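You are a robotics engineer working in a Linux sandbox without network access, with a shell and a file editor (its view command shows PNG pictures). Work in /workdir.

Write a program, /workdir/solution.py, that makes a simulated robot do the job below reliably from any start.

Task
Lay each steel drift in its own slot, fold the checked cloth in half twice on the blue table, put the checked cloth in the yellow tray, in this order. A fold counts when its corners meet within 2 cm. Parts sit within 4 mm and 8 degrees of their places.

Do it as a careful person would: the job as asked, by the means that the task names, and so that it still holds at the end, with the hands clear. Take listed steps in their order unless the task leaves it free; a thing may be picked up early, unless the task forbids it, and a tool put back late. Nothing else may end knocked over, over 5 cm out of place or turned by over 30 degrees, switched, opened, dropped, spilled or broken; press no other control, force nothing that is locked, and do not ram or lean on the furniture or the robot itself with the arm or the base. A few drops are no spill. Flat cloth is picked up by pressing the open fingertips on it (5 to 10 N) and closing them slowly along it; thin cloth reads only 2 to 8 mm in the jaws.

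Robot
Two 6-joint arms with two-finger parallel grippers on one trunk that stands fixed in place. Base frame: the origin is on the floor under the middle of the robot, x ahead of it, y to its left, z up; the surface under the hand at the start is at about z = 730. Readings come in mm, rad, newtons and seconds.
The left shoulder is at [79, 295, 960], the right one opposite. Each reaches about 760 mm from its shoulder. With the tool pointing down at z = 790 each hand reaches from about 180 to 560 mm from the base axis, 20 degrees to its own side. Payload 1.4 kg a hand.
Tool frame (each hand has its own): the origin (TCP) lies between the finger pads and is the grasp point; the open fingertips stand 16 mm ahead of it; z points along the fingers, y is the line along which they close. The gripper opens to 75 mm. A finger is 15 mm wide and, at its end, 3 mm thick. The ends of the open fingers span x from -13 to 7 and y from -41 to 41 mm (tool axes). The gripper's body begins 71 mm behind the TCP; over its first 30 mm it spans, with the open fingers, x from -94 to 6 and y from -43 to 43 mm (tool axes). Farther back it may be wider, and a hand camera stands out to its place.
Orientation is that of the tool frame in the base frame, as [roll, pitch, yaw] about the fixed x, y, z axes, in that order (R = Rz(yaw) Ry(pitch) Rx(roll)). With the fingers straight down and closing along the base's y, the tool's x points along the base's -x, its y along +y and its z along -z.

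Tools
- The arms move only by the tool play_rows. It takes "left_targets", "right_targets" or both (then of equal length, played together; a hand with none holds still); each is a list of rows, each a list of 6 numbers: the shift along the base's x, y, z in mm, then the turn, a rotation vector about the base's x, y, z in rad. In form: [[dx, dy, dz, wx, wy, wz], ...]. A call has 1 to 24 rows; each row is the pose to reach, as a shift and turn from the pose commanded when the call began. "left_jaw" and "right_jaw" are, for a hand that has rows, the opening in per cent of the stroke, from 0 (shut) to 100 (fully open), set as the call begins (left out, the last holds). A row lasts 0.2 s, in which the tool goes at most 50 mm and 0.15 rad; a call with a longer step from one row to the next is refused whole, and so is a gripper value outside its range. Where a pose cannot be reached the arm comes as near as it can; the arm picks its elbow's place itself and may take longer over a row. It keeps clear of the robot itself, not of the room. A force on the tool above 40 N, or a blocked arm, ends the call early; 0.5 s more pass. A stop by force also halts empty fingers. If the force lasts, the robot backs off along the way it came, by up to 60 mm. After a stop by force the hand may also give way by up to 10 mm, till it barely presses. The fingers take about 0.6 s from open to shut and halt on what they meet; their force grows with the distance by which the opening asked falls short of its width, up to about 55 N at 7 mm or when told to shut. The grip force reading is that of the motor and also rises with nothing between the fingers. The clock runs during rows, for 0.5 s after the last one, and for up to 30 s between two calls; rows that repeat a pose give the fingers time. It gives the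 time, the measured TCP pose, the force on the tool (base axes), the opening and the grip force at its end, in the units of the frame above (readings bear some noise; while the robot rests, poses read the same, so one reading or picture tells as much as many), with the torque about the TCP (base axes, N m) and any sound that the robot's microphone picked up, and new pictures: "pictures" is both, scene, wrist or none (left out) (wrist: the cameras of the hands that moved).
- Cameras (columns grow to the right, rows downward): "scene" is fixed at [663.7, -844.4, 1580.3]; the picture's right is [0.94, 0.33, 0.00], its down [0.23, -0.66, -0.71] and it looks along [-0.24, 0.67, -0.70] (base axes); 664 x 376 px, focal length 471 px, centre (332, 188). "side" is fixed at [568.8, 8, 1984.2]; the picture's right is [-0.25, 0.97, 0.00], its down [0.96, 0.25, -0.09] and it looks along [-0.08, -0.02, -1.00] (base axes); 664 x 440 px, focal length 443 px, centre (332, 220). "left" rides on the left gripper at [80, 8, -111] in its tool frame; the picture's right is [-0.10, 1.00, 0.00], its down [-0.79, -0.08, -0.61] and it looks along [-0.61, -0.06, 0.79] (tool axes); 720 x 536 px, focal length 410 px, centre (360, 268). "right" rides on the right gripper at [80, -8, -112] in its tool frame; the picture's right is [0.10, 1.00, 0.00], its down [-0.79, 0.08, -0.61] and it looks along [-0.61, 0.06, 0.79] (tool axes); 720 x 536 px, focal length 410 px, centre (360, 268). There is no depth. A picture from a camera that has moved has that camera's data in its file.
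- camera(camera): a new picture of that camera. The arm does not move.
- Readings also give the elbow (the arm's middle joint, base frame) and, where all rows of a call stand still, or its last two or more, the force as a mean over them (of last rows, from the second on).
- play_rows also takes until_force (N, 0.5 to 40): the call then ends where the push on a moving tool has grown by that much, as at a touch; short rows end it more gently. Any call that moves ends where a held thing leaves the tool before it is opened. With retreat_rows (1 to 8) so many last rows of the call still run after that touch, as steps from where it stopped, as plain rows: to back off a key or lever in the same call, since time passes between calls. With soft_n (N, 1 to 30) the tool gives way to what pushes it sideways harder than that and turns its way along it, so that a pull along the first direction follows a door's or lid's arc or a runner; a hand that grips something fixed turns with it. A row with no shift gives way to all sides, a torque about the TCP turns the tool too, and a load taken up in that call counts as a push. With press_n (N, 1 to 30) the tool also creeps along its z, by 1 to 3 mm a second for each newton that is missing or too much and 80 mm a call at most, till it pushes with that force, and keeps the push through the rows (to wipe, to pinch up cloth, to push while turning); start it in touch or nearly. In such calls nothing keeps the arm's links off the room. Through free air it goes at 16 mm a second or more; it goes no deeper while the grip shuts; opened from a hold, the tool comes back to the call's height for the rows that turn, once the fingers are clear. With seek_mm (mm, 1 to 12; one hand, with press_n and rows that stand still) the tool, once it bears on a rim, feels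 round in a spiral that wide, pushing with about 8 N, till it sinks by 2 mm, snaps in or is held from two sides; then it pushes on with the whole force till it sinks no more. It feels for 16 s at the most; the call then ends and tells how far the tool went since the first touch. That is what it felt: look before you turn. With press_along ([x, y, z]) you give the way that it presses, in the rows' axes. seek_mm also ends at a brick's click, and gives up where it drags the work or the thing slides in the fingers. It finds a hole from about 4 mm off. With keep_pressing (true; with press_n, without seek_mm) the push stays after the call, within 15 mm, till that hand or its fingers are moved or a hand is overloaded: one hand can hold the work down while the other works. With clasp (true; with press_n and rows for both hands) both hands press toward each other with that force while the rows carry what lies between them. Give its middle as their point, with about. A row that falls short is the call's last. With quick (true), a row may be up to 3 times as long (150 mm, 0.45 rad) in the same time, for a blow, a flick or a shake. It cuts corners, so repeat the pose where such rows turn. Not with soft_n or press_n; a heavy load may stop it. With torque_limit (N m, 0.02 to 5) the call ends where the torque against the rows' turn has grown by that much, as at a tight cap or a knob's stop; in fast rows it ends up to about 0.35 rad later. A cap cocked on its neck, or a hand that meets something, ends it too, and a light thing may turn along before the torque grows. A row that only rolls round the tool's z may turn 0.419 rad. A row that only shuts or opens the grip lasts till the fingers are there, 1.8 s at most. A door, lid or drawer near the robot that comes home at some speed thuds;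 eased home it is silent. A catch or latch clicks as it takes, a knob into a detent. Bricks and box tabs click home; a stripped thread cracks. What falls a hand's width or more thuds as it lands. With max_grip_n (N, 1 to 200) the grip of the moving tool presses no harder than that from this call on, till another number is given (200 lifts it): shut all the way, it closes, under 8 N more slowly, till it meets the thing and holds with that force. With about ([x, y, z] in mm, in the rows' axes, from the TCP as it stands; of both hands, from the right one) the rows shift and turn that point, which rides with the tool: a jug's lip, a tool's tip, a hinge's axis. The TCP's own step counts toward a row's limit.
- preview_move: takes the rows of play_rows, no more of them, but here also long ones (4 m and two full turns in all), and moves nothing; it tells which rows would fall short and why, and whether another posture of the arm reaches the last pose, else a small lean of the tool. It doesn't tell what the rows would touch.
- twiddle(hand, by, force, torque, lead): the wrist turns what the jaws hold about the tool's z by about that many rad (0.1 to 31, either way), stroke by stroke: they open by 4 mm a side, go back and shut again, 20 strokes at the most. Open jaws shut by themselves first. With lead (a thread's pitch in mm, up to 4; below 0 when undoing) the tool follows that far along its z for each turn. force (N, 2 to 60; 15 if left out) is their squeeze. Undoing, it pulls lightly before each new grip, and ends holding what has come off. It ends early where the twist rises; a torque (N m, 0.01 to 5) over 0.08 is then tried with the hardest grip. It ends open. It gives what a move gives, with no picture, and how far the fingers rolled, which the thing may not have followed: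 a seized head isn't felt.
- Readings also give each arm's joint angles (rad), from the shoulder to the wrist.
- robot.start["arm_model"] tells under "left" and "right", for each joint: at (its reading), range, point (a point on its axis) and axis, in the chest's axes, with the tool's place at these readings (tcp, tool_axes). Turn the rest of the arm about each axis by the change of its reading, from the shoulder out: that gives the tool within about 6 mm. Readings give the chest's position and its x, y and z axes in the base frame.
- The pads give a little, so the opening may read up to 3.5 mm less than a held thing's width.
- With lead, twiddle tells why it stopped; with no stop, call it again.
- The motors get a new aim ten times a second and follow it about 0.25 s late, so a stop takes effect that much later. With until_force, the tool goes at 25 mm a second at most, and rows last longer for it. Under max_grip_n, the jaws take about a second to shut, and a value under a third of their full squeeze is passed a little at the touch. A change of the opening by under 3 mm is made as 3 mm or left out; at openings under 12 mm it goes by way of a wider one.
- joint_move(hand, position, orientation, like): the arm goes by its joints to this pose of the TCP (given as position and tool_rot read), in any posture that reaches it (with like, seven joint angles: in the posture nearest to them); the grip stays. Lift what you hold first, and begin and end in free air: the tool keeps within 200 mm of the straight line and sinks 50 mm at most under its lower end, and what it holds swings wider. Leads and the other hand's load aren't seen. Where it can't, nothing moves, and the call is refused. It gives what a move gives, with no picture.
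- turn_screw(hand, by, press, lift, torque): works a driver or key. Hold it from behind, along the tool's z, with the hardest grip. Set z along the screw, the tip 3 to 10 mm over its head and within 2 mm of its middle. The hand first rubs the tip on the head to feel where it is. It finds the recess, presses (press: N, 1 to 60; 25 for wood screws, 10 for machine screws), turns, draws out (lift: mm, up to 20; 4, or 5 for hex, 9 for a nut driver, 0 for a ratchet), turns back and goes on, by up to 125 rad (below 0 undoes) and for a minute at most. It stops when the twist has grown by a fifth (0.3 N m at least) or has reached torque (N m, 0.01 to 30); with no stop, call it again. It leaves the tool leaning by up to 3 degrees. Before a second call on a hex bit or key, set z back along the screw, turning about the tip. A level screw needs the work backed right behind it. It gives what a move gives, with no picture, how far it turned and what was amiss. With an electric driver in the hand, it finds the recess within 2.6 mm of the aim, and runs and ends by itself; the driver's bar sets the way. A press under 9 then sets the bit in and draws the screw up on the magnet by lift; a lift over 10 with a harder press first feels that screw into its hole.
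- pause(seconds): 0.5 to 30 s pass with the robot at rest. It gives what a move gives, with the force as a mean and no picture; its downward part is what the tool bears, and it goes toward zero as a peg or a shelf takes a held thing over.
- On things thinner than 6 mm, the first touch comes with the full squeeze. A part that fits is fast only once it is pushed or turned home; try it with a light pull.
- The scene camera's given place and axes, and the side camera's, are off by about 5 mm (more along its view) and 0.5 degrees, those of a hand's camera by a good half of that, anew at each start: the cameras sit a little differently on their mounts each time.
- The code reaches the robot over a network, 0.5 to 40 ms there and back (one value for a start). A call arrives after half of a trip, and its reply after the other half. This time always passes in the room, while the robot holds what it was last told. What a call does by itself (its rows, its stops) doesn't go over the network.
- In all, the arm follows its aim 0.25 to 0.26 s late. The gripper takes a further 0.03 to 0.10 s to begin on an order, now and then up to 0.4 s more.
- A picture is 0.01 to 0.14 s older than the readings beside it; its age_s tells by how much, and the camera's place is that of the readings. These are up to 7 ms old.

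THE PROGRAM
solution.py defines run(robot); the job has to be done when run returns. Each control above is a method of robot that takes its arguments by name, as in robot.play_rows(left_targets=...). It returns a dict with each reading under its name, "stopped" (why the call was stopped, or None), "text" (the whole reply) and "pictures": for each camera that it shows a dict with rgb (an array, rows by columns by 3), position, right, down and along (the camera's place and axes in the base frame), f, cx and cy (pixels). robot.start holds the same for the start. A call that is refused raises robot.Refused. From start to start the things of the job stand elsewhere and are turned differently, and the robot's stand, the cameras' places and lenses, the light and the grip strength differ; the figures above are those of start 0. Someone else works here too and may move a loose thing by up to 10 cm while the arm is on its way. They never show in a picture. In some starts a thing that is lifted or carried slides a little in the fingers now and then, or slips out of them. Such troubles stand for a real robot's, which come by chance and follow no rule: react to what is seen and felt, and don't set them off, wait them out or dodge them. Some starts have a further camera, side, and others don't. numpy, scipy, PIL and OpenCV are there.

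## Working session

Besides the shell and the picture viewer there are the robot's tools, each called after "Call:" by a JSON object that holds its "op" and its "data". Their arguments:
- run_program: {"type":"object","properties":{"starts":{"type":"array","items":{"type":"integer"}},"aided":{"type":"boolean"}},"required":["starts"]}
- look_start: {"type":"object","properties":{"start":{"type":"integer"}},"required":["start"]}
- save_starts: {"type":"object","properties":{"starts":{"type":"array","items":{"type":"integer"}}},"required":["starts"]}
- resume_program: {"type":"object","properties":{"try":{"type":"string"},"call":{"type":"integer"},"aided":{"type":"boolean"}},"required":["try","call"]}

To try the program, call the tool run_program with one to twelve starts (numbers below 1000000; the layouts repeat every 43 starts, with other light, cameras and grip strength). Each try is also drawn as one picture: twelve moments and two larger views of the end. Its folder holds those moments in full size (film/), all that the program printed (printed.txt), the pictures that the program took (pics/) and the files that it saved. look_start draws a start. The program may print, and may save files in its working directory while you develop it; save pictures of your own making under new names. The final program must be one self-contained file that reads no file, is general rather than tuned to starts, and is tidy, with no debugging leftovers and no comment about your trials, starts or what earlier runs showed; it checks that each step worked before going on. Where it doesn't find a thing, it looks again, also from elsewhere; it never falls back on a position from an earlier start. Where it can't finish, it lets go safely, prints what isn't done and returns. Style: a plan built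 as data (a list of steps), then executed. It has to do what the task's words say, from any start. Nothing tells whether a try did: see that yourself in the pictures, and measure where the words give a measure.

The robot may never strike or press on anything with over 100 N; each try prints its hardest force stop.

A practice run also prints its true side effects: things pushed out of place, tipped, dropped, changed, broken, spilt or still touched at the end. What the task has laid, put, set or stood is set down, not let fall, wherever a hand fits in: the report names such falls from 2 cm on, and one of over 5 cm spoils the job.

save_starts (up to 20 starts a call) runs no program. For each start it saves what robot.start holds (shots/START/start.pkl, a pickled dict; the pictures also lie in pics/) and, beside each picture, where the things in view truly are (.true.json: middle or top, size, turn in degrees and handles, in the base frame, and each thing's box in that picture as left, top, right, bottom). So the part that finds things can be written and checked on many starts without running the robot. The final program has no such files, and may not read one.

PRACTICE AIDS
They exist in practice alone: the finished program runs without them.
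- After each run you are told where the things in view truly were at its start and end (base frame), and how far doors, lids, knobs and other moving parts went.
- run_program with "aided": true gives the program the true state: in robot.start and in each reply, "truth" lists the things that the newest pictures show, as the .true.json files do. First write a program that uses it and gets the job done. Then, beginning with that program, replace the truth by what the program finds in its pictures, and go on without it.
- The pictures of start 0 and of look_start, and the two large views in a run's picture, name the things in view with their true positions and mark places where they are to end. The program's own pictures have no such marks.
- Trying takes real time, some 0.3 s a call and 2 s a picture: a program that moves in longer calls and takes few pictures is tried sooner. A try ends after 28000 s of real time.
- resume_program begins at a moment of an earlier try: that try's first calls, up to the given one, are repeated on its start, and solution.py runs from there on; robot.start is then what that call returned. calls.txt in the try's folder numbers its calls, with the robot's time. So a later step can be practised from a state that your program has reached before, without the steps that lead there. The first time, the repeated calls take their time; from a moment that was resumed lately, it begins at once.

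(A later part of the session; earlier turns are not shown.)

```bash
cd /workdir && sed -n 860,1300p solution.py
```

```text
Sighting = namedtuple("Sighting", "drift pose contrast evidence")


def fit_drift(view, drift, pose, sigma, search=1.0, above=0.0):
    """Fit a drift near this pose, by its edges above a height; sigma is for shifts and turns along its own axes."""
    def placed(x):
        return pose * Pose(x[:3], rot(x[3:]))

    def outline(x):
        edges = drift_edges(drift, placed(x).inv()(view.pose.p))
        edges = edges[(view.shows(placed(x)(edges)) & (placed(x)(edges)[..., 2] > above)).all(1)]
        return edges, np.zeros(len(edges))

    step, _, edges, found = fit_edges(view, outline, lambda x, e: view.project(placed(x)(e)), sigma, search=search)
    if len(edges) < 10:
        return Sighting(drift, pose, 0.0, 0.0)
    along, half = edges[..., 0].mean(1), drift.length / 2
    parts = [along < 3.5 - half, (along > 3.5 - half) & (along < half - 31), abs(along - half + 27) < 4,
             along > half - 22]
    contrast = np.mean([found[part].mean() for part in parts if part.sum() > 2] or [0.0])
    return Sighting(drift, placed(step), contrast, norm(edges[:, 1] - edges[:, 0]) @ (found - 0.35))


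def spot_bars(views, allowed, z, drifts):
    """Places in the plan view where these pictures show long parallel edges, as (pose, length), best first."""
    points = PLAN_VIEW + np.float32([0, 0, z - TABLE])
    flow, count = np.zeros(allowed.shape, np.complex64), np.zeros(allowed.shape, np.float32)
    for view in views:
        ray = points - view.pose.p
        shown = view.shows(points) & (-ray[..., 2] > 0.55 * norm(ray)) & allowed
        shown = cv2.erode(shown.astype(np.uint8), disk(1)) * (ray[..., 2] / norm(ray)) ** 4
        down, right = np.gradient(view.log - blur(view.log, 2.5), axis=(0, 1))
        uu, uv, vv = (sample(blur((a * b).mean(2), 1.2), view.project(points))
                      for a, b in ((right, right), (right, down), (down, down)))
        u, v = np.moveaxis(np.add(*(np.gradient(view.project(points), axis=k) * 1j ** k for k in (0, 1))), 2, 0)
        slope = 2 * (uu * u * u + 2 * uv * u * v + vv * v * v) / (abs(u) ** 2 + abs(v) ** 2 + 1e-9)
        flow += shown * slope / (abs(slope) + 0.018 ** 2)
        count += shown
    if not count.any():
        return
    cells = np.argwhere(count)[:, ::-1]
    middle, size = (cells.min(0) + cells.max(0)) / 2, int(norm(np.ptp(cells, axis=0))) + 2
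    flow /= np.maximum(count, 1e-6)
    cost = np.where(count, 0.2, 0.05)
    for _ in range(20):
        best = (8.0, None, None)
        for yaw in np.radians(np.arange(0, 180, 5)):
            turn = rot(UP * -yaw)[:2, :2]
            back = np.c_[turn, middle - turn @ [size / 2, size / 2]]
            gain = cv2.warpAffine((-(flow * np.exp(-2j * yaw)).real - cost).astype(np.float32), back, (size, size),
                                  flags=cv2.WARP_INVERSE_MAP | cv2.INTER_LINEAR)
            for drift in drifts:
                _, score, _, cell = cv2.minMaxLoc(cv2.boxFilter(gain, -1, (9, int(drift.length / CELL) | 1),
                                                                normalize=False))
                if score > best[0]:
                    best = (score, flat_pose(at(point_of(back @ [*cell, 1]), z), yaw), drift.length)
        if best[1] is None:
            return
        yield best[1:]
        taken = (abs(best[1].inv()(points)[..., :2]) < [best[2] / 2 + 12, 22]).all(2)
        flow[taken], cost[taken] = 0, 0.6


def identify(view, bar, length, drifts):
    """The drift, and its way round, that fits this bar best; None if none fits."""
    loose = [0.3, 0.01, 0.003] if bar.p[2] < TABLE + HEX_FLAT + 2 else [3, 0.2, 0.08]
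    tries = [fit_drift(view, drift, bar * flat_pose([0, 0, 0], turn),
                       [7 + abs(drift.length - length) / 4, 3.5, *loose, 0.04])
             for drift in drifts if abs(drift.length - length) < 50 for turn in (0, np.pi)]
    seen = max(tries, key=lambda sighting: sighting.evidence, default=None)
    return seen if seen and seen.evidence / seen.drift.length > max(0.55, (0.55 - seen.contrast) / 0.15) else None


def resting_poses(drift):
    """How a drift can lie at its slot: flat, with its butt up on a bracket, or with its pin up on one."""
    half, poses = drift.length / 2, []
    for shift in (0, -3, 3, -13, 13, -24, 24):
        pivot = np.array([half - 30 if shift < 0 else -half, 0, -HEX_FLAT])
        slope = 7 / (drift.length - 30) if shift < 0 else -np.sign(shift) * drift.pin / (drift.length - shift)
        poses.append(Pose(pivot + [shift, 0, 0], rot([0, slope, 0])) * Pose(-pivot, np.eye(3)))
    return poses


# ---------------------------------------------------------------- handling the drifts

NEAR_FOCUS, MID_FOCUS, FAR_FOCUS = np.array([[-24.0, 0, 94], [-40, 0, 150], [-45, 0, 220]])
CARRY, OVER_BRACKETS = TABLE + 42, SLOT_FLOOR + SLOT_DEPTH + 1.5
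BALANCE, CREEP = -5, 4


def dip_of(drift):
    """The slope at which a drift goes into its slot."""
    return 0.01 + 15 / drift.length


def spine(drift, pose, count=7):
    return pose(np.linspace(-0.5, 0.5, count)[:, None] * [drift.length, 0, 0])


def aligned(hand, held, centre, axis):
    """The hand pose nearest to this one that puts the held drift's middle at centre, along the line axis."""
    now = (hand * held).R[:, 0]
    turn = np.cross(now, axis * np.sign(now @ axis))
    R = rot(unit(turn) * np.arcsin(norm(turn))) @ hand.R
    return Pose(centre - R @ held.p, R)


def without_checks(view):
    """The picture's red alone, in which the cloth looks plain."""
    view = copy.copy(view)
    view.log = view.log[..., [0, 0, 0]]
    return view


class Workbench:
    """The board and the drifts, worked by the left hand."""

    def __init__(self, rig):
        self.rig, self.arm = rig, rig.left
        self.loose, self.last_seen, self.laid, self.offered, self.missed = {}, {}, [], set(), []
        self.board = self.cloth = self.taken_afresh = None

    def find_board(self):
        for focus in (MID_FOCUS, FAR_FOCUS, NEAR_FOCUS):
            self.rig.park(*self.rig.arms)
            scene = self.rig.scene()
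            self.cloth = cv2.dilate(cloth_mask(self.rig.table, scene).astype(np.uint8), disk(5)) > 0
            board = spot_board(self.rig.table, scene)[1]
            view = self.rig.look_at(self.arm, board.p, focus)
            if view:
                camera, _, contrast = fit_board(view, board, [6, 6, 0.5, 0.001, 0.001, 0.03])
                if contrast > 0.55:
                    board = view.pose * camera.inv() * board
                    self.board = flat_pose(at(board.p, SLOT_FLOOR), board.yaw)
                    return
        raise Trouble("the board with the slots is not to be seen")

    def slot(self, drift):
        return self.board * flat_pose([0, drift.slot, HEX_FLAT], 0)

    def without_laid(self, view):
        view = copy.copy(view)
        view.hidden = view.hidden.copy()
        for drift in self.laid:
            cover(view, drift, self.slot(drift), view.hidden)
        return view

    def without_board(self, view, solids):
        view = self.without_laid(view)
        for solid in view.project(self.board(solids)):
            fill(view.hidden, solid)
        view.hidden = cv2.dilate(view.hidden, disk(1))
        return view

    def steel(self, view, seen):
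        """Whether this is grey steel, rather than an empty slot that feigns a drift's outline."""
        board = self.board([[x, y, 0] for x in (-60, -10, 0, 10, 60) for y in range(-108, 109, 4)])
        body = seen.pose([[x, 0, 3] for x in np.linspace(5, seen.drift.length - 30, 25) - seen.drift.length / 2])
        wood, metal = (sample(warmth(view.log), view.project(points))[view.shows(points)] for points in (board, body))
        return len(wood) < 30 or len(metal) < 5 or np.percentile(wood, 70) - np.median(metal) > 0.22

    def recognise(self, view, bar, length):
        if bar.p[2] < SLOT_FLOOR and sample(np.float32(self.cloth), cell_of(bar.p[None, :2]))[0] > 0:
            view = without_checks(view)
        seen = identify(self.without_laid(view), bar, length, [drift for drift in DRIFTS if drift not in self.laid])
        return seen if seen and (bar.p[2] < SLOT_FLOOR or self.steel(view, seen)) else None

    def slot_in(self, view, drift, pose, spread):
        """The slot of a drift that is at this pose, where the picture shows it; None if it does not."""
        hidden = cv2.dilate(cover(view, drift, pose, self.without_laid(view).hidden), disk(2))
        camera, _, contrast = fit_board(view, self.board, np.repeat([2.5, 0.008], 3) * spread, hidden)
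        return view.pose * camera.inv() * self.slot(drift) if contrast > 0.55 else None

    def survey(self, effort):
        """Look over the left part of the table for loose drifts; with more effort from elsewhere and farther round."""
        rig, table = self.rig, self.rig.table
        corner = np.array([table.near_corner[0], table.far_corner[1]])
        spots = [corner + spot for spot in ((200, -170), (60, -160), (60, -320), (200, -330))]
        spots += [self.board.p[:2] + [0, y] for y in (-70, 70)] * (effort > 0)
        spots += [corner + (x, -480) for x in (220, 80)] * (effort > 1)
        yaws = np.roll([0.0, -0.6, 0.6], -effort)
        views = [rig.look_at(self.arm, at(spot, TABLE), MID_FOCUS if effort % 2 else FAR_FOCUS, yaws) for spot in spots]
        views = [self.without_laid(view) for view in views if view]
        top = table.holds(PLAN_VIEW, -25) & (PLAN_VIEW[..., :2] < table.far_corner - 18).all(2)
        on_board = (abs(self.board.inv()(PLAN_VIEW)[..., :2]) < BOARD_SIZE / 2 + 25).all(2)
        box = [[[x, y, z] for x in (-87, 87) for y in (-117, 117) for z in (-16, 1)]]
        self.loose = {}
        on_cloth = cv2.dilate(np.uint8(self.cloth), disk(12)) > 0
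        bare = [self.without_board(view, box) for view in views]
        zones = [(bare, top & ~self.cloth, TABLE), ([without_checks(view) for view in bare], on_cloth, TABLE + 1),
                 ([self.without_board(view, BRACKET_BLOCKS) for view in views], on_board, SLOT_FLOOR + 4)]
        for pictures, allowed, z in zones:
            for bar, length in spot_bars(pictures, allowed, z + HEX_FLAT, self.missing()):
                if not self.missing():
                    return
                around = bar([[x, y, 0] for x in np.linspace(-length / 2 - 12, length / 2 + 12, 5) for y in (-9, 9)])
                view = max(views, key=lambda view: view.shows(around).sum() - norm(view.pose.p - bar.p) / 100)
                self.note(self.recognise(view, bar, length))

    def missing(self):
        """The drifts that are neither laid nor seen beyond doubt."""
        return [drift for drift in DRIFTS
                if drift not in self.laid and (drift not in self.loose or self.loose[drift].evidence < drift.length)]

    def note(self, seen):
        """Keep the best sighting of each drift; a faint one counts less where the fingers have found nothing."""
        if seen:
            misses = sum(norm(seen.pose.p - place) < 15 for place in self.missed) * (seen.contrast < 0.65)
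            evidence = seen.evidence * 0.7 ** misses
            if evidence > getattr(self.loose.get(seen.drift), "evidence", 0):
                self.loose[seen.drift], self.last_seen[seen.drift] = seen._replace(evidence=evidence), seen.pose

    def others(self, drift):
        """Points along each of the other loose drifts."""
        return [spine(other, pose, 25) for other, pose in self.last_seen.items() if other not in self.laid + [drift]]

    def find(self, drift):
        """The drift as a close look shows it just now."""
        for effort in [-1] + [(len(self.missed) // 2 + k) % 4 for k in range(4)]:
            if effort >= 0:
                self.survey(effort)
            if drift in self.loose:
                pose = self.loose.pop(drift).pose
                yaws = sorted(wrap(pose.yaw + np.array([0, np.pi])), key=abs)
                turns = [*np.roll([0, -0.4, 0.4], -max(effort, 0)), 1.2, -1.2]
                view = self.rig.look_at(self.arm, pose.p, NEAR_FOCUS, [yaw + turn for turn in turns for yaw in yaws])
                seen = view and self.recognise(view, flat_pose(pose.p, pose.yaw), drift.length)
                if seen and seen.drift is drift:
                    self.last_seen[drift] = seen.pose
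                    return seen
                self.note(seen)
        raise Trouble(f"the {drift.name} drift is not to be found")

    def slot_tilts(self, drift):
        """Tilts at which the hand may take this drift so as to reach its slot."""
        slot = self.slot(drift)
        return [tilt - dip_of(drift) for tilt in np.arange(0.35, 0.82, 0.05) if self.rig.reaches(
            self.arm, tips_at(slot.p + [6, 0, 20], wrap(slot.yaw, np.pi), tilt), bend=0.75)][:4]

    def grip_point(self, pose, places):
        """Where the fingertips go for a drift at this pose: beside one of these places along it, by choice the one
        that balances it, and clear of the brackets. None if these bar them all."""
        if pose.p[2] < SLOT_FLOOR:
            point = pose([BALANCE, 0, 0])
            return at(point, max(point[2] - HEX_FLAT, TABLE))
        walls = pose.inv()(self.board(BRACKET_EDGES.reshape(-1, 3)))[:, :2]
        barred, _, along = min(((abs(walls - [along, 0]) < [13, 22]).all(1).any(), abs(along - BALANCE), along)
                               for along in places)
        point = pose([along, 0, 0])
        if not barred:
            return at(point + [CREEP, 0, 0], SLOT_FLOOR)
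        return at(point, OVER_BRACKETS) if point[2] > OVER_BRACKETS + 3 else None

    def grasp(self, pose, tilts, skews=(0.0,), places=range(BALANCE - 1, 2)):
        """A hand pose that takes a drift lying at this pose, by choice with its butt toward the camera."""
        point = self.grip_point(pose, places)
        for skew, turn, tilt in itertools.product(skews, (0, np.pi), tilts if point is not None else ()):
            hand = tips_at(point + UP * 6 * abs(np.sin(tilt)), pose.yaw + skew + turn, tilt)
            if self.rig.reaches(self.arm, hand, hand.shifted(UP * 45), slack=9):
                return hand
        return None

    def crowding(self, drift, hand):
        """How badly the board and the other drifts are in the way of the lowered jaws."""
        tips = hand([[x, y, TIP[2]] for x in (-12, 0, 12) for y in np.linspace(-26, 26, 14)])
        gaps = [norm((points[:, None] - tips)[..., :2]).min() - HEX_CORNER for points in self.others(drift)]
        if tips[:, 2].min() < SLOT_FLOOR - 3:
            gaps.append((abs(self.board.inv()(tips)[:, :2]) - BOARD_SIZE / 2).max(1).min())
        return sum(min(gap - 2.5, 0) ** 2 for gap in gaps)

    def holds(self):
        return 9 < self.arm.opening < 24

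    def pick(self, seen, hand):
        """Take the drift and lift it. Returns its pose in the hand, or None."""
        rig, arm, across = self.rig, self.arm, hand.R[:, 1]
        aside = min(range(-15, 16), key=lambda by: self.crowding(seen.drift, hand.shifted(across * by)) + 0.2 * abs(by))
        hand = hand.shifted(across * aside)
        rig.travel(arm, hand.shifted(UP * 45), hand.shifted(UP * 22), jaw=40, hold=1)
        rig.settle({arm: hand.shifted(UP * 22)}, 1.5, 2)
        rig.move({arm: [hand.shifted(UP * 5)]}, pace=8)
        rig.press({arm: hand}, -UP * (1.5 if hand(TIP)[2] < OVER_BRACKETS else 0.5))
        for side in np.array([1, -1]) * (np.sign(aside) or 1):
            if arm.pose.p[2] > hand.p[2] + 6:
                rig.press({arm: hand}, across * side * 5 - UP * 2)
                rig.press({arm: Pose(at(arm.pose.p, hand.p[2]), hand.R)}, -2.5 * UP)
        if arm.pose.p[2] > hand.p[2] + 6:
            return None
        rig.stay([arm], 5, jaw=0, max_grip_n=200)
        if not self.holds():
            return None
        held = arm.pose.inv() * seen.pose
        held = aligned(held, flat_pose([0, 0, 0], 0), held.p * [1, 0, 1], unit(held.R[:, 0] * [1, 0, 1]))
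        arm.load = 0.018 * (seen.drift.length - 26)
        hand = Pose(at(arm.pose.p, hand.p[2]), hand.R)
        rig.move({arm: [hand.shifted(UP * max(CARRY + HEX_FLAT - seen.pose.p[2], 22))]}, pace=15)
        return held if self.holds() else None

    def let_go(self):
        arm = self.arm
        arm.load = 0.0
        self.rig.play({arm: [arm.read] * 2})
        self.rig.stay([arm], 4, jaw=max(30, arm.opening + 8))
        self.rig.move({arm: [arm.pose.shifted(UP * np.clip(TABLE + 75 - arm.pose.p[2], 10, 50))]}, pace=12)

    def set_down(self, pose):
        """Carry what is held to where the hand has this pose, and stand it on the table."""
        self.rig.travel(self.arm, pose.shifted(UP * (CARRY - TABLE)), pace=25)
        if self.holds():
            self.rig.move({self.arm: [pose.shifted(UP * 5)]}, pace=8)
            self.rig.press({self.arm: pose}, -1.5 * UP)

    def turn_round(self, seen):
        """Move a drift that lies awkwardly to a free place where it can be taken for its slot."""
        drift, table = seen.drift, self.rig.table
        hand = self.grasp(seen.pose, (0.2, 0.1, 0.3, 0.0, 0.4, -0.1, 0.5, 0.6, -0.2, -0.3), (0, 0.2, -0.2, 0.45, -0.45),
                          range(7 - drift.length // 2, drift.length // 2 - 29))
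        if hand is None:
            raise Trouble(f"the {drift.name} drift is out of reach")
        others = np.vstack([*self.others(drift), PLAN_VIEW[self.cloth][::20], self.board(BRACKET_BLOCKS[:, 0])])
        places = [flat_pose([table.near_corner[0] + x, table.far_corner[1] - y, TABLE + HEX_FLAT], yaw)
                  for x in (90, 130, 170) for y in range(130, 380, 40) for yaw in (0, -0.7, 0.7, -1.4, 1.4)]
        tilts = self.slot_tilts(drift)
        for place in sorted(places, key=lambda place: -min(norm(spine(drift, place)[:, None] - others).min(), 70)):
            turn = place.yaw - heading(-hand.R[:, 0])
            lying = flat_pose(place.p, seen.pose.yaw + turn)
            goal = lying * flat_pose(seen.pose.p, seen.pose.yaw).inv() * hand
            if self.rig.reaches(self.arm, goal, goal.shifted(UP * 45)) and self.grasp(lying, tilts):
                if self.pick(seen, hand):
                    self.set_down(goal)
                    self.loose[drift] = seen._replace(pose=lying)
                return self.let_go()
        raise Trouble(f"there is no room to turn the {drift.name} drift")

    def in_hand(self, view, drift, held, spread):
        """The held drift in this picture: about where it was taken, unless it plainly fits better along its line."""
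        taken = self.arm.pose * held

        def fit(along):
            return max((fit_drift(view, drift, taken * Pose([along, 0, 0], rot([roll, 0, 0])),
                                  [3, 0.5, 1.5, 0.1, 0.04, 0.01], spread) for roll in (0, np.pi / 6)),
                       key=lambda seen: seen.evidence)

        fits = [fit(0)]
        if fits[0].contrast < 0.5 and drift is not self.taken_afresh:
            fits += map(fit, np.arange(-drift.length / 2, drift.length / 2, 7))
        return max(fits, key=lambda seen: seen.contrast - 0.15 * (norm(seen.pose.p - taken.p) > 10))

    def insert(self, drift, held):
        """Carry the held drift to its slot, dip its near end in and draw it to the slot's end."""
        rig, arm, slot = self.rig, self.arm, self.slot(drift)
        hand = flat_pose([0, 0, 0], wrap(slot.yaw, np.pi) - heading(-arm.pose.R[:, 0])) * arm.pose
        ahead, dip = np.sign(slot.R[0, 0]), dip_of(drift)

        def goal(along, lift):
            sloped = aligned(hand, held, slot([ahead * along, 0, 0]), slot.R @ [ahead * np.cos(dip), 0, np.sin(dip)])
            tip = (sloped * held)([drift.length / 2, 0, 0])[2] - drift.pin
            lowest = min((sloped * held)(drift_corners(drift))[..., 2].min(), tip)
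            return sloped.shifted(UP * (slot.p[2] - HEX_FLAT + lift - lowest))

        above = goal(6, CARRY - SLOT_FLOOR - 3)
        if not rig.reaches(arm, above, goal(5, 0), bend=0.4):
            return False
        rig.travel(arm, above, pace=25, hold=2)
        for spread in (1, 2, 3):
            if not self.holds():
                return False
            view = rig.snap(arm)
            seen = self.in_hand(view, drift, held, spread)
            found = self.slot_in(view, drift, seen.pose, spread)
            if seen.contrast > 0.42 and norm(seen.pose.p - (arm.pose * held).p) > 10:
                self.taken_afresh = drift
                return False
            slot = found or slot
            if found and seen.contrast > 0.42:
                held = arm.pose.inv() * seen.pose
                break
        self.taken_afresh = None
        if not rig.reaches(arm, goal(5, 10), goal(5, 0), bend=0.35):
            return False
        rig.move({arm: [goal(5, 10), goal(5, 0)]}, pace=5, hold=1)
        self.offered.add(drift)
        for along, pull, weight in ((4, 0, 2), (-1.4, 4, 1.5), (-1.4, 5.5, 0.5), (-1.4, 8, 1)):
            if self.holds():
                rig.press({arm: goal(along, 0)}, slot.R @ [-ahead * pull, 0, -weight], rows=3)
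        return True

    def seated(self, drift):
        """Whether the drift lies flat in its slot: plainly so in a look along it, or else in one from the side."""
        if drift in self.laid:
            self.laid.remove(drift)
        best = None
        for yaws, least, lead in (((0, -0.4, 0.4), 0.62, 0.025), ((1.1, -1.1, 0.8, -0.8, 0.5, -0.5, 0), 0.5, 0.05)):
            view = self.rig.look_at(self.arm, self.slot(drift).p, NEAR_FOCUS, yaws)
            slot = view and self.slot_in(view, drift, self.slot(drift), 1.5)
            if not slot:
                continue
            fits = [fit_drift(view, drift, slot * flat_pose([0, 0, 0], turn) * pose,
                              [3.5 if pose.p.any() else 1.5, 1, 0.02, 0.002, 0.0002, 0.015], above=slot.p[2] - 1)
                    for pose in resting_poses(drift) for turn in (0, np.pi)]
            flat, likeliest = (max(some, key=lambda seen: seen.contrast) for some in (fits[:2], fits))
            if not best and not self.steel(view, likeliest):
                return False
            best = best or likeliest
            if flat.contrast > max(least, likeliest.contrast - lead) and norm(flat.pose.p - slot.p) < 3.2:
                self.laid.append(drift)
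                return True
        if best and best.contrast > 0.5:
            self.loose[drift] = best
        return False

    def attempt(self, drift, insist):
        """One try at getting a drift into its slot. False if it lies awkwardly and may be left for later."""
        seen = self.find(drift)
        hand = self.grasp(seen.pose, self.slot_tilts(drift))
        if hand is None:
            (self.turn_round if insist else self.note)(seen)
            return insist
        held = self.pick(seen, hand)
        if not held:
            self.missed.append(seen.pose.p)
        elif not self.insert(drift, held) and self.holds():
            self.set_down(hand)
        self.let_go()
        return True

    def lay(self, drift, insist):
        trouble, self.missed = Trouble(f"the {drift.name} drift will not go into its slot"), []
        for tries_left in range(8 if insist else 2, -1, -1):
            if drift in self.offered and self.seated(drift):
                return
            try:
                if not tries_left or not self.attempt(drift, insist):
                    break
            except Trouble as error:
                trouble = error
                self.rig.put_down(self.arm)
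        if insist:
            raise trouble
```

```bash
cd /workdir && sed -n 1300,1750p solution.py
```

```text
# ---------------------------------------------------------------- the cloth

CLOTH = 317.0
TRAY, TRAY_RIM, TRAY_FLOOR = 222.0, 30.0, 4.0


def plan_colours(table, view, z=TABLE + 1):
    """The picture as a plan view, in log colours measured from those of the bare table, and where it shows anything."""
    points = PLAN_VIEW + np.float32([0, 0, z - TABLE])
    colours, shown = sample(view.log, view.project(points)), view.shows(points)
    shown &= view.pose.p[2] - z > 0.4 * norm(points - view.pose.p)
    bare = shown & (table.weight > 0)
    usual = np.percentile(warmth(colours[bare]), 50) if bare.any() else 0
    bare &= warmth(colours) <= usual + 0.3
    colours = colours - np.median(colours[bare if bare.any() else shown], 0)
    return np.moveaxis(colours * shown[..., None], 2, 0), shown & (colours.max(2) > -0.55)


def largest(mask, worth):
    count, labels = cv2.connectedComponents(mask.astype(np.uint8))
    sums = np.bincount(labels.ravel(), (worth * mask).ravel(), count)
    return (labels == sums.argmax()) & (sums.max() > 0)


def cloth_marks(table, view, z=TABLE + 1):
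    """Where a picture shows cloth colours, where red checks, and where anything but the dark hands."""
    (red, green, blue), shown = plan_colours(table, view, z)
    checks = red - green > 0.38
    bright = cv2.morphologyEx((2 * red - 2 * green + blue > 0.36).astype(np.uint8), cv2.MORPH_OPEN, disk(1))
    mask = cv2.morphologyEx((bright | checks) & table.holds(PLAN_VIEW, -5), cv2.MORPH_CLOSE, disk(5))
    mask = cv2.morphologyEx(mask, cv2.MORPH_OPEN, disk(2))
    return mask > 0, checks, shown


def cloth_mask(table, *views, z=TABLE + 1):
    """The ground that the cloth covers: some picture shows cloth there, and none shows anything else."""
    cloth, checks, shown = np.moveaxis([cloth_marks(table, view, z) for view in views], 1, 0)
    mask = cloth.any(0) & ~(shown & ~cloth).any(0)
    return largest(cv2.morphologyEx(mask.astype(np.uint8), cv2.MORPH_OPEN, disk(3)), checks.any(0))


def outline_of(mask):
    contours = cv2.findContours(mask.astype(np.uint8), cv2.RETR_EXTERNAL, cv2.CHAIN_APPROX_NONE)[0]
    return point_of(max(contours, key=len)[:, 0])


def four_corners(outline):
    """Corners of a four-sided outline: near right, far right, far left, near left."""
    box = cv2.boxPoints(cv2.minAreaRect(outline.astype(np.float32))).astype(float)
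    box = box[np.argsort(np.arctan2(*(box - box.mean(0)).T[::-1]))]
    box = np.roll(box, -unit(np.roll(box, -1, 0) - box)[:, 0].argmax(), 0)
    lines = []
    for a, b in zip(box, np.roll(box, -1, 0)):
        along = unit(b - a)
        out = np.array([along[1], -along[0]])
        t, depth = (outline - a) @ along / norm(b - a), (a - outline) @ out
        side = np.vstack([outline[(abs(t - 0.5) < 0.4) & (depth < 35)], a, b])
        vx, vy, x, y = cv2.fitLine(side.astype(np.float32), cv2.DIST_HUBER, 0, 0.01, 0.01).ravel()
        lines.append([-vy, vx, vx * y - vy * x])
    lines = np.array(lines)
    corners = np.array([np.linalg.lstsq(lines[[i - 1, i], :2], lines[[i - 1, i], 2], rcond=None)[0] for i in range(4)])
    return corners if norm(corners - box).max() < 50 else box


Patch = namedtuple("Patch", "centre yaw size filling")


def patch_of(mask):
    """The rectangle that a mask shows, or None; its yaw is within 45 degrees of straight ahead."""
    if mask.sum() * CELL ** 2 < 5000:
        return None
    c = four_corners(outline_of(mask))
    ahead, left = (c[1] - c[0] + c[2] - c[3]) / 2, (c[3] - c[0] + c[2] - c[1]) / 2
    yaw = heading(unit(ahead) * norm(ahead) + [left[1], -left[0]])
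    return Patch(c.mean(0), yaw, np.array([norm(ahead), norm(left)]), mask.sum() * CELL ** 2 / norm(ahead) / norm(left))


def resembles(patch, size, within):
    return bool(patch) and abs(patch.size - size).max() < within and patch.filling > 0.9


def plan_points(patch, points):
    return flat_pose(at(patch.centre, 0), patch.yaw)(np.c_[points, np.zeros(len(points))])[:, :2]


def gap_to(patch, points):
    """How far the nearest of these points lies outside the rectangle."""
    local = (np.asarray(points)[:, :2] - patch.centre) @ rot(UP * patch.yaw)[:2, :2]
    return (abs(local) - patch.size / 2).max(1).min()


def rim_of(patch):
    corners = np.array([[-1, -1], [1, -1], [1, 1], [-1, 1], [-1, -1]]) * patch.size / 2
    return plan_points(patch, np.vstack([np.linspace(a, b, 20) for a, b in zip(corners, corners[1:])]))


def tray_in(table, scene, *views):
    """The square that fits the yellow in these pictures best, or None. The scene counts least: furniture may hide the tray."""
    votes = 0.0
    for view in (scene,) + views:
        (_, green, blue), shown = plan_colours(table, view, TABLE + TRAY_RIM)
        yellow = cv2.morphologyEx((green - blue > 0.55).astype(np.uint8), cv2.MORPH_CLOSE, disk(3)) > 0
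        votes = votes + np.where(yellow, *([0.5, -0.1] if view is scene else [1, -1])) * shown * table.holds(PLAN_VIEW, -20)
    offsets, fits = np.dstack(np.meshgrid(*[np.arange(-450, 450, CELL)] * 2)), []
    for yaw in np.arange(-0.78, 0.78, 0.02):
        points = table.near_corner + [290, 200] + offsets @ rot(UP * yaw)[:2, :2].T
        score = cv2.blur(sample(np.float32(votes), cell_of(points)), (round(TRAY / CELL),) * 2)
        fits.append(Patch(points.reshape(-1, 2)[score.argmax()], yaw, np.array([TRAY, TRAY]), score.max()))
    tray = max(fits, key=lambda fit: fit.filling)
    return tray if tray.filling > 0.05 else None


# ---------------------------------------------------------------- folding

INSET, GAP, ROOM = 22.0, 9.0, 25.0
STRIP_YAW = -1.3
OPEN, STRIP, PACKET = np.array([[1, 1], [0.5, 1], [0.5, 0.5]]) * CLOTH

# How a hem is taken: its thickness, the hands' opening and tilt, their push on the table and the first squeeze, and the
# right jaw's reading with every layer in it. How it is laid: at what height, how far short of the far hem, with what
# allowance across the fold's way, and where it is patted flat.
Hem = namedtuple("Hem", "thick span tilt force squeeze full low short skew pats")
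SINGLE_HEM = Hem(thick=1, span=60, tilt=0.0, force=9, squeeze=7, full=1.0, low=3, short=42.5, skew=-5, pats=())
DOUBLE_HEM = Hem(thick=3, span=62, tilt=0.47, force=8, squeeze=60, full=5.3, low=7, short=45.0, skew=0, pats=(18, 33))


class Track(namedtuple("Track", "start way tilt", defaults=[0.0])):
    """A line on the table, along which the fingers close; they are swung across it by tilt."""

    def point(self, along, aside=0.0):
        return self.start + along * toward(self.way) + aside * toward(self.way + np.pi / 2)

    def moved(self, along, aside=0.0, turn=0.0):
        return Track(self.point(along, aside), self.way + turn, self.tilt)

    def under(self, arm):
        """The track moved so as to start at this arm's fingertips."""
        return self._replace(start=arm.pose(TIP)[:2])

    def hand(self, arm, along, height, lean=0.0, swing=0.0, level=False):
        """The pose with the fingertips over this point, swung along the track by lean and away from the shoulder
        by swing; if level, only across the track."""
        yaw = wrap(self.way + np.pi / 2 + 0.6 * arm.side, np.pi) - 0.6 * arm.side
        tip = at(self.point(along), TABLE + height + 6 * np.sin(self.tilt))
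        away = yaw if level else heading(tip - arm.points[0])
        R = (rot(at(toward(away - np.pi / 2), 0) * swing) @ rot(at(toward(self.way - np.pi / 2), 0) * lean)
             @ hand_pose(UP, yaw, self.tilt).R)
        dip = 0 if level else abs(R[2, 1]) * arm.opening / 2
        return Pose(tip + UP * dip - R @ TIP, R)


def side_track(patch, turn, tilt=0.0):
    """The track that enters a patch at the middle of a side, heading this many quarter turns left of its yaw."""
    return Track(patch.centre, patch.yaw + turn * np.pi / 2, tilt).moved(-patch.size[turn % 2] / 2)


def under_hands(tracks):
    return {arm: track.under(arm) for arm, track in tracks.items()}


class Laundry:
    """The cloth and the tray."""

    def __init__(self, rig, bench):
        self.rig, self.bench = rig, bench
        self.tray = self.cloth = None

    @property
    def front(self):
        """How near the robot a hem may lie."""
        return max(self.rig.table.near_corner[0] + 40, 290)

    # ---- looking

    def views(self, *looks):
        """The scene, and a look by each of these arms at its spot."""
        rig, views = self.rig, []
        for arm, spot in looks:
            views.append(rig.look_at(arm, at(spot, TABLE), FAR_FOCUS))
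            rig.park(arm)
        rig.park(*rig.arms)
        scene = rig.scene()
        rig.table.add(scene)
        return [scene] + [view for view in views if view]

    def find(self, *sizes):
        """The cloth; the hands look as well unless the scene shows it in about one of these sizes."""
        table = self.rig.table
        cloth = patch_of(cloth_mask(table, *self.views()))
        if not any(resembles(cloth, size, 25) for size in sizes):
            centre = cloth.centre if cloth else table.near_corner + [230, 450]
            looks = [(arm, [max(centre[0] - 90, 330), centre[1] + 70 * arm.side]) for arm in self.rig.arms]
            cloth = patch_of(cloth_mask(table, *self.views(*looks)))
        if not cloth:
            raise Trouble("the cloth is not to be seen")
        return cloth

    def find_tray(self):
        table = self.rig.table
        tray = tray_in(table, *self.views())
        for guess in ([250, 130], [130, 130], [370, 130]):
            spot = tray.centre if tray else table.near_corner + guess
            tray = tray_in(table, *self.views((self.rig.right, spot - [35, 0])))
            if tray and norm(tray.centre - spot) < 25:
                self.tray = tray
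                return
        raise Trouble("the tray is not to be seen")

    def votes(self, view):
        """A plan view that is 1 where the picture shows cloth, and -1 where it shows anything else."""
        cloth, _, shown = cloth_marks(self.rig.table, view, TABLE + 2)
        return (shown * (2.0 * cloth - 1)).astype(np.float32)

    @staticmethod
    def corner(votes, track, side, depth=75):
        """The track moved so as to enter square to the hem, inset from the corner that the votes show
        on its left (side 1) or right; None if they show no such corner."""
        along, aside = np.meshgrid(np.arange(depth, -50, -1.0), np.arange(-110, 50.0), indexing="ij")
        fits = []
        for turn in np.arange(-0.3, 0.31, 0.015):
            frame = track.moved(0, side * INSET, turn)
            grid = sample(votes, cell_of(frame.point(along[..., None], side * aside[..., None])))
            errors = np.maximum(grid, 0).sum() - grid.cumsum(0).cumsum(1) + 0.7 * np.hypot(along, aside)
            best = np.unravel_index(errors.argmin(), errors.shape)
            fits.append((errors[best], frame.moved(along[best] - 0.5, side * (aside[best] + 0.5 - INSET))))
        errors, found = min(fits, key=lambda fit: fit[0])
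        return found if errors < 900 else None

    def far_hem(self, far, width, depth):
        """The track that enters the far hem at its middle, as the hands see it: each its own corner, if it can."""
        self.rig.stay(self.rig.arms, 1, pictures="wrist")
        votes, ends = [self.votes(arm.view(self.rig.pictures[arm.name])) for arm in self.rig.arms], []
        for side, own, other in ((-1, *votes), (1, *votes[::-1])):
            guess = far.moved(0, side * (width / 2 - INSET))
            ends.append((self.corner(np.where(own == 0, other / 2, own), guess, side, depth) or guess).start)
        found = Track(np.mean(ends, 0), heading(ends[0] - ends[1]) + np.pi / 2, far.tilt)
        return found

    def left_behind(self, arm, track):
        """How much of the ground where a lifted hem lay still shows cloth."""
        votes = self.votes(arm.view(self.rig.pictures[arm.name]))
        along, aside = np.meshgrid(np.arange(-26, -9.0), np.arange(-25, 26.0))
        return sample(np.maximum(votes, 0), cell_of(track.point(along[..., None], aside[..., None]))).mean()

    # ---- moving along tracks

    def poses(self, tracks, along, height, lean=0.0, level=False):
        """Each hand on its track, swung as little as its reach asks."""
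        poses = {}
        for arm, track in tracks.items():
            choices = (track.hand(arm, along, height, lean, swing, level)
                       for swing in sorted(np.arange(-6, 17) / 20, key=abs))
            poses[arm] = next((pose for pose in choices if self.rig.reaches(arm, pose)), None)
            if poses[arm] is None:
                raise Trouble(f"the cloth is out of the {arm.name} arm's reach")
        return poses

    def follow(self, stops, **options):
        return self.rig.move({arm: [stop[arm] for stop in stops] for arm in stops[0]}, **options)

    def go(self, tracks, *rows, pace=15, **options):
        return self.follow([self.poses(tracks, *row) for row in rows], pace=pace, **options)

    # ---- sliding

    def room(self, cloth):
        """How far the patch keeps off the board and the tray, up to as much as it needs."""
        board = Patch(self.bench.board.p[:2], self.bench.board.yaw, BOARD_SIZE, 1.0)
        return min(gap_to(cloth, rim_of(board)), gap_to(cloth, rim_of(self.tray)), ROOM)

    def with_room(self, cloth):
        """The patch moved sideways as far as that takes."""
        choices = [cloth._replace(centre=cloth.centre + [0, shift]) for shift in np.arange(-120.0, 121, 4)]
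        return max(choices, key=lambda choice: self.room(choice) - 0.1 * norm(choice.centre - cloth.centre))

    def drag(self, steps, height, force, level=False):
        """Set the fingertips on the cloth, draw them through these tracks and lift them straight off."""
        rig = self.rig
        rig.press(self.poses(steps[0], 0, height, 0, level), -force * UP)
        self.follow([self.poses(step, 0, height, 0, level) for step in steps[1:]], pace=10, hold=2, force=-force * UP)
        here = under_hands(steps[-1])
        rig.press(self.poses(here, 0, height, 0, level), -force * UP)
        self.go(here, (0, height + 18, 0, level), (0, 90, 0, level))

    def slide(self, cloth, goal, yaw, lead=0.0):
        """Slide the cloth under the tips of both hands, which stand lead ahead of its middle."""
        steps = []
        far, near = self.rig.arms[::-1 if yaw >= 0 else 1]
        for t in np.linspace(0, 1, 7):
            there = cloth._replace(centre=cloth.centre + (goal - cloth.centre) * [np.sin(t * np.pi / 2), t],
                                   yaw=cloth.yaw + (yaw - cloth.yaw) * t)
            there = self.with_room(there) if t else there
            across = Track(there.centre, there.yaw).moved(lead)
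            steps.append({near: across._replace(tilt=0.23 * abs(there.yaw)).moved(0, near.side * (110 + 3 * t)),
                          far: across.moved(0, far.side * (110 + 3 * t), far.side * np.pi / 2)})
        self.go(steps[0], (0, 70), (0, 25), pace=25, jaw=0, max_grip_n=10)
        self.rig.settle(self.poses(steps[0], 0, 15), 2, 1)
        self.drag(steps, 3, 3)

    def twist(self, packet, goal, turn, floor=0.0):
        """Slide and turn the folded cloth under the right hand's open fingers."""
        arm = self.rig.right
        steps = [{arm: Track(packet.centre + (goal - packet.centre) * t, np.pi / 2 + 0.45 + turn * (t - 0.5))}
                 for t in np.linspace(0, 1, 7)]
        self.rig.travel(arm, self.poses(steps[0], 0, 70, 0, True)[arm], jaw=STROKE)
        self.go(steps[0], (0, floor + 30, 0, True), (0, floor + 10, 0, True), hold=1)
        self.drag(steps, floor + 5, 2.5, True)

    def square_up(self, cloth, anyway):
        """Bring the open cloth between the board and the tray, its hem square to the robot."""
        for turn in range(3):
            goal = self.with_room(Patch(np.array([self.front + CLOTH / 2 + 15, cloth.centre[1]]), 0.0, OPEN, 1.0))
            ahead, aside = cloth.centre - goal.centre
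            free = self.room(cloth) > self.room(goal) - 15
            if free and abs(cloth.yaw) < 0.07 and abs(aside) < 14 and ahead > -25 and (turn or not anyway):
                break
            self.slide(cloth, goal.centre, 0.0, -np.clip(ahead, 0, 60))
            cloth = self.find(OPEN)
        return cloth

    def turn_strip(self, strip):
        """Turn the once folded cloth till its right end faces the robot."""
        place = np.array([self.front + 165, 20])
        for _ in range(3):
            if strip.size[0] > strip.size[1]:
                if abs(strip.yaw - np.pi / 2 - STRIP_YAW) < 0.15 and strip.centre[0] > place[0] - 18:
                    break
                strip = strip._replace(yaw=strip.yaw - np.pi / 2, size=strip.size[::-1])
            self.slide(strip, place, STRIP_YAW)
            strip = self.find(STRIP[::-1])
        return strip

    # ---- folding

    def scoop(self, tracks, hem):
        """Take the hem where each track starts: one finger scrapes along the table while the other holds the cloth
        down. Returns the tracks, starting at the closed fingers."""
        rig, arms, span = self.rig, list(tracks), hem.span
        middle, height, lean = span / 2 - GAP, 1 + hem.thick / 2, hem.thick / span
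        goals, above = (self.poses(tracks, middle, height + rise, lean, True) for rise in (0, 12))
        self.go(tracks, (middle, height + 30, lean, True), (middle, height + 12, lean, True), pace=20, hold=1, jaw=span)
        rig.settle(above, 1.5, 2)
        for rows in (5, 8, 8):
            if not rig.press(goals, -hem.force * UP, rows=rows):
                break
        rig.stay(arms, 12 if hem.squeeze < 8 else 6, jaw=0, max_grip_n=hem.squeeze)
        rig.press({arm: Pose(at(arm.pose.p, goal.p[2]), goal.R) for arm, goal in goals.items()}, -UP)
        rig.stay(arms, 3)
        rig.stay(arms, 3, jaw=0, max_grip_n=60)
        held = under_hands(tracks)
        self.go(held, (2, 25, lean), (8, 60, lean), pace=12, hold=1, pictures="wrist")
        return held

    def take_corners(self, near, width, hem, leeway):
        """Lift the near corners; if only one shows well, it must be within leeway of where it is expected.
        Returns what scoop does, or None if they are not both in the hands."""
        rig = self.rig
        tracks = {arm: near.moved(0, arm.side * (width / 2 - INSET)) for arm in rig.arms}
        for arm, pose in self.poses(tracks, 0, 70, 0.0, True).items():
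            rig.travel(arm, pose, jaw=hem.span, max_grip_n=200)
        seen = [self.corner(self.votes(rig.look(arm)), track, arm.side) for arm, track in tracks.items()]
        shifts = [found.start - track.start for found, track in zip(seen, tracks.values()) if found]
        if not all(seen) or abs(norm(seen[0].start - seen[1].start) + 2 * INSET - width) > 15:
            shifts = [shift for shift in sorted(shifts, key=norm)[:1] if norm(shift) < leeway] * 2
        if not shifts:
            return None
        held = self.scoop({arm: near._replace(start=tracks[arm].start + shift) for arm, shift in zip(rig.arms, shifts)}, hem)
        behind = max(self.left_behind(arm, track) for arm, track in held.items())
        if rig.left.opening > 1 and rig.right.opening > hem.full and behind < 0.15:
            return held
        self.go(held, (0, 30), (-10, 14), pace=12, hold=1)
        rig.stay(rig.arms, 5, jaw=hem.span)
        self.go(held, (-15, 35), (-10, 90))
        return None

    def carry_over(self, near, width, hem, held):
        """Carry the lifted corners to just above the far ones, following these if they are dragged along.
        Returns the tracks that start there."""
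        rig = self.rig
        left, right = (held[arm].start for arm in rig.arms)
        half, near = norm(left - right) / 2 + 2, near._replace(start=(left + right) / 2)

        def over(far):
            slant = hem.skew * half * 2 / CLOTH
            return {arm: far.moved(hem.short - arm.side * slant, hem.skew - arm.side * half) for arm in rig.arms}

        back = min((max(self.front - 30, 290) - min(left[0], right[0])) / np.cos(near.way), 15)
        self.go({arm: near.moved(0, arm.side * half) for arm in rig.arms}, (back / 2, 100), (back, 150), hold=1)
        far = self.far_hem(near.moved(back + 189, 0, np.pi), width, 60)
        self.go(over(far), (125, 108), (92, 95), (58, 80), hold=1)
        if min(arm.opening for arm in rig.arms) < 1:
            raise Trouble("the cloth has slipped out of the fingers")
        far = self.far_hem(far, width, 40)
        bed = over(far)
        self.go(bed, (28, 55), (15, 40), (6, 27), (1, hem.low + 9, -0.1), pace=12, hold=1)
        rig.settle(self.poses(bed, 1, hem.low + 9, -0.1), 1.5, 2)
        for arm, track in over(self.far_hem(far, width, 35)).items():
            dragged = (bed[arm].start - track.start) @ toward(far.way)
            bed[arm] = bed[arm].moved(-np.clip(dragged - 4, 0, 12))
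        return bed

    def lay_hem(self, bed, hem):
        """Let the hem unroll while the near finger pins the cloth down, and pat it flat."""
        rig, low = self.rig, hem.low
        self.go(bed, (0, low, -0.1))
        rig.press(self.poses(bed, -2, low, -0.1), -4 * UP, rows=2)
        rig.press(self.poses(bed, -2 - hem.span / 2, low + 3, -0.1), -4 * UP, rows=2, jaw=hem.span)
        rig.stay(rig.arms, 3)
        here = under_hands(bed)
        rig.press(self.poses(here, 0, low, -0.1), -UP, rows=2)
        rows = [(0, low + 12, -0.1)]
        for ahead in hem.pats:
            rows += [(2 - ahead, low + 14, -0.1)] + [(-ahead, low - 2, -0.1)] * 3 + [(-ahead, low + 14, -0.1)]
        self.go(here, *rows, (rows[-1][0] - 20, low + 25), (rows[-1][0] - 20, 80), pace=12)

    def fold(self, cloth, width, hem, attempt):
        """Lay the near corners on the far ones. False if they were not taken, and the cloth is as it was."""
        near = side_track(cloth, 0, hem.tilt)
        held = self.take_corners(near, width, hem, 5 * attempt)
        if held:
            self.lay_hem(self.carry_over(near, width, hem, held), hem)
        return bool(held)

    def check(self, size):
        """The cloth, which must now have about this size."""
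        cloth = self.find(size)
        if abs(np.sort(cloth.size) - np.sort(size)).max() > 50:
            raise Trouble("the cloth does not lie folded in half")
        return cloth

    def first_fold(self):
        for attempt in range(5):
            if self.fold(self.square_up(self.find(OPEN), anyway=attempt % 2), CLOTH, SINGLE_HEM, attempt):
                self.cloth = self.check(STRIP)
                return
        raise Trouble("the cloth's hem cannot be taken up")

    def second_fold(self):
        for attempt, hem in enumerate([DOUBLE_HEM] * 3 + [DOUBLE_HEM._replace(full=3.0)] * 3):
            strip = self.turn_strip(self.cloth)
            if self.fold(strip, strip.size[1], hem, attempt):
                self.cloth = self.check(PACKET)
                return
            self.cloth = self.find(STRIP[::-1])
        raise Trouble("the folded cloth's end cannot be taken up")

    # ---- putting away

    def turn_packet(self):
        """Slide the folded cloth round till its last fold faces the tray."""
```

```bash
cd /workdir && wc -l solution.py; cat mkfinal.sh; sed -n 1750,2300p solution.py
```

```text
1883 solution.py
#!/bin/bash
cd /workdir; cat src/[1-9]*.py | grep -vE '^\s*(dbg|truth)\(' > solution.py; python3 -m py_compile solution.py; grep -nE 'dbg|truth|REC\b|X\[' solution.py; python3 -m pyflakes solution.py 2>/dev/null
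        """Slide the folded cloth round till its last fold faces the tray."""
        self.find_tray()
        goal = [np.clip(self.tray.centre[0], self.front + 90, 440), self.tray.centre[1] + TRAY / 2 + 135 + CLOTH / 4]
        self.twist(self.cloth, np.array(goal), np.pi / 2 - self.cloth.yaw)
        self.cloth = self.check(PACKET)

    def take_fold(self, packet):
        """Slip one finger under the fold that faces the tray, and lift the fold if the jaws have got hold of it."""
        rig, arm, track = self.rig, self.rig.right, side_track(packet, 1)
        way, lean, span = {arm: track}, 0.96, 50
        ahead, rise = span / 2 * np.cos(lean), (span / 2 + 3) * np.sin(lean)

        def lower_tip():
            return min(arm.pose([TIP + [0, side * (span / 2 + 2.4), 0] for side in (-1, 1)]), key=lambda tip: tip[2])

        rig.travel(arm, self.poses(way, -25, 90, 0.3, True)[arm], jaw=span, max_grip_n=200)
        self.go(way, (ahead - 25, rise + 35, lean, True), (ahead - 22, rise + 8, lean, True), hold=1)
        rig.settle(self.poses(way, ahead - 22, rise + 8, lean, True), 1.5, 2)
        rig.press(self.poses(way, ahead - 22, rise, lean, True), -2 * UP)
        level = lower_tip()[2] + 1.3
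        self.go(way, (ahead - 16, rise + 2, lean, True), hold=1)
        for along in (-9, -2, 5, 12, 19):
            tip = lower_tip()
            step = toward(track.way) * ((track.point(along) - tip[:2]) @ toward(track.way))
            rig.play({arm: [arm.aim.shifted(at(step, 0.8 * (level - tip[2])))] * 2}, until_force=12)
        rig.press(self.poses(under_hands(way), 4 - ahead, 6, lean, True), -2 * UP, jaw=0, max_grip_n=60)
        rig.stay([arm], 3)
        way = under_hands(way)
        if arm.opening < 2.4:
            rig.stay([arm], 3, jaw=16)
            self.go(way, (-25, 12, lean, True), (-45, 25, lean, True), (-45, 70, 0.8, True), pace=12)
            return False
        self.go(way, (0, 25, lean, True), (-5, 65, 0.8, True), pace=12, hold=1)
        return arm.opening > 1

    def gather_fold(self, packet):
        """Take a fold that lies too flat to get under: one finger pins the layers, the other sweeps the fold up to it."""
        rig, arm = self.rig, self.rig.right
        way = {arm: side_track(packet, 1)}

        def poses(span, rise=0):
            return self.poses(way, 60 - span / 2, 2 + rise, 4 / max(span, 20), True)

        rig.travel(arm, poses(72, 80)[arm], jaw=72, max_grip_n=200)
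        self.follow([poses(72, 35), poses(72, 14)], pace=20, hold=1)
        rig.settle(poses(72, 14), 1.5, 2)
        rig.press(poses(72), -10 * UP, rows=5)
        for span in (60, 48, 36, 24):
            rig.press(poses(span), -10 * UP, rows=1, jaw=span)
        rig.press(poses(8), -10 * UP, rows=2, jaw=0, max_grip_n=60)
        rig.stay([arm], 3)
        self.go(under_hands(way), (0, 25, 0, True), (0, 65, 0, True), pace=12, hold=1)
        return arm.opening > 1

    def lay_in_tray(self, beyond, lean, jaw):
        """Draw the held cloth over the rim till the fingers are beyond the tray's middle, lay it down and let go."""
        arm = self.rig.right
        bed = side_track(self.tray, 1).moved(TRAY / 2 - beyond)
        swung = self.poses({arm: bed}, 0, 22, 0.1)[arm].R[:2, 2] @ toward(bed.way + np.pi / 2)
        bed, rim = {arm: bed.moved(0, -60 * swung)}, TRAY / 2 + beyond
        self.go(bed, (rim + 50, 75, lean), (rim - 25, 80, lean))
        self.go(bed, (60, 62, 0.65 * lean), (10, 35, 0.3 * lean), (0, 22, 0.15 * lean), pace=12, hold=1)
        self.rig.stay([arm], 5, jaw=jaw)
        self.go(bed, (-6, 42, 0.05), (-8, 70), (0, 120), pace=12)

    def even_up(self):
        """Gathering draws the top layer back: stroke it up to the tray's wall, at which the others stop."""
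        way = {self.rig.right: side_track(self.tray, 1).moved(TRAY / 2 + 10, -20)}
        for _ in range(3):
            self.go(way, (0, 50), (0, 20), hold=1, jaw=0, max_grip_n=10)
            self.rig.settle(self.poses(way, 0, 20), 1.5, 2)
            self.go(way, (0, TRAY_FLOOR + 4), (27, TRAY_FLOOR + 4), pace=7, hold=1)
            self.go(way, (25, 50), pace=12)

    def put_away(self):
        arm = self.rig.right
        for attempt in range(5):
            if gap_to(self.tray, [self.cloth.centre]) < 0:
                self.twist(self.cloth, self.tray.centre, 0.0, TRAY_FLOOR)
            elif attempt == 0:
                if self.take_fold(self.cloth):
                    self.lay_in_tray(beyond=55, lean=0.7, jaw=28)
            elif self.gather_fold(self.cloth):
                self.lay_in_tray(beyond=25, lean=-0.2, jaw=70)
                self.even_up()
            view = self.rig.look_at(arm, at(self.tray.centre - [35, 0], TABLE), FAR_FOCUS)
            seen = view and patch_of(cloth_mask(self.rig.table, view, z=TABLE + 14))
            self.cloth = seen if seen and gap_to(self.tray, [seen.centre]) < 0 else self.find(PACKET)
            if gap_to(self.tray, [self.cloth.centre]) < 40 - TRAY / 2:
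                return
        raise Trouble("the cloth will not go into the tray")


# ---------------------------------------------------------------- the job

def plan_for(rig):
    """The steps of the job: what each achieves, what does it, and with what."""
    bench = Workbench(rig)
    laundry = Laundry(rig, bench)
    return [
        ("locate the hands on the table", calibrate, rig),
        ("find the board with the slots", bench.find_board),
        *[(f"lay the {drift.name} drift if it lies handy", bench.lay, drift, False) for drift in DRIFTS[::-1]],
        *[(f"see the {drift.name} drift into its slot", bench.lay, drift, True) for drift in DRIFTS[::-1]],
        ("find the tray", laundry.find_tray),
        ("fold the cloth once", laundry.first_fold),
        ("fold the cloth again", laundry.second_fold),
        ("turn the folded cloth to the tray", laundry.turn_packet),
        ("put the cloth in the tray", laundry.put_away),
        ("take the hands clear", rig.park, *rig.arms),
    ]


def give_up(rig):
    """Set down whatever the hands hold and take them clear, as far as that can be done."""
    for action, arm in itertools.product((rig.put_down, rig.park), rig.arms):
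        try:
            action(arm)
        except (Trouble, rig.robot.Refused) as error:
            print(f"The {arm.name} hand stays where it is: {error}.")


def run(robot):
    rig = Rig(robot)
    plan = plan_for(rig)
    for index, (aim, action, *arguments) in enumerate(plan):
        try:
            action(*arguments)
        except Exception as error:
            print(f"Could not {aim}: {error}.")
            give_up(rig)
            print("Not done:", "; ".join(step[0] for step in plan[index:]))
            return
    print("The drifts lie in their slots, and the folded cloth lies in the tray.")
```

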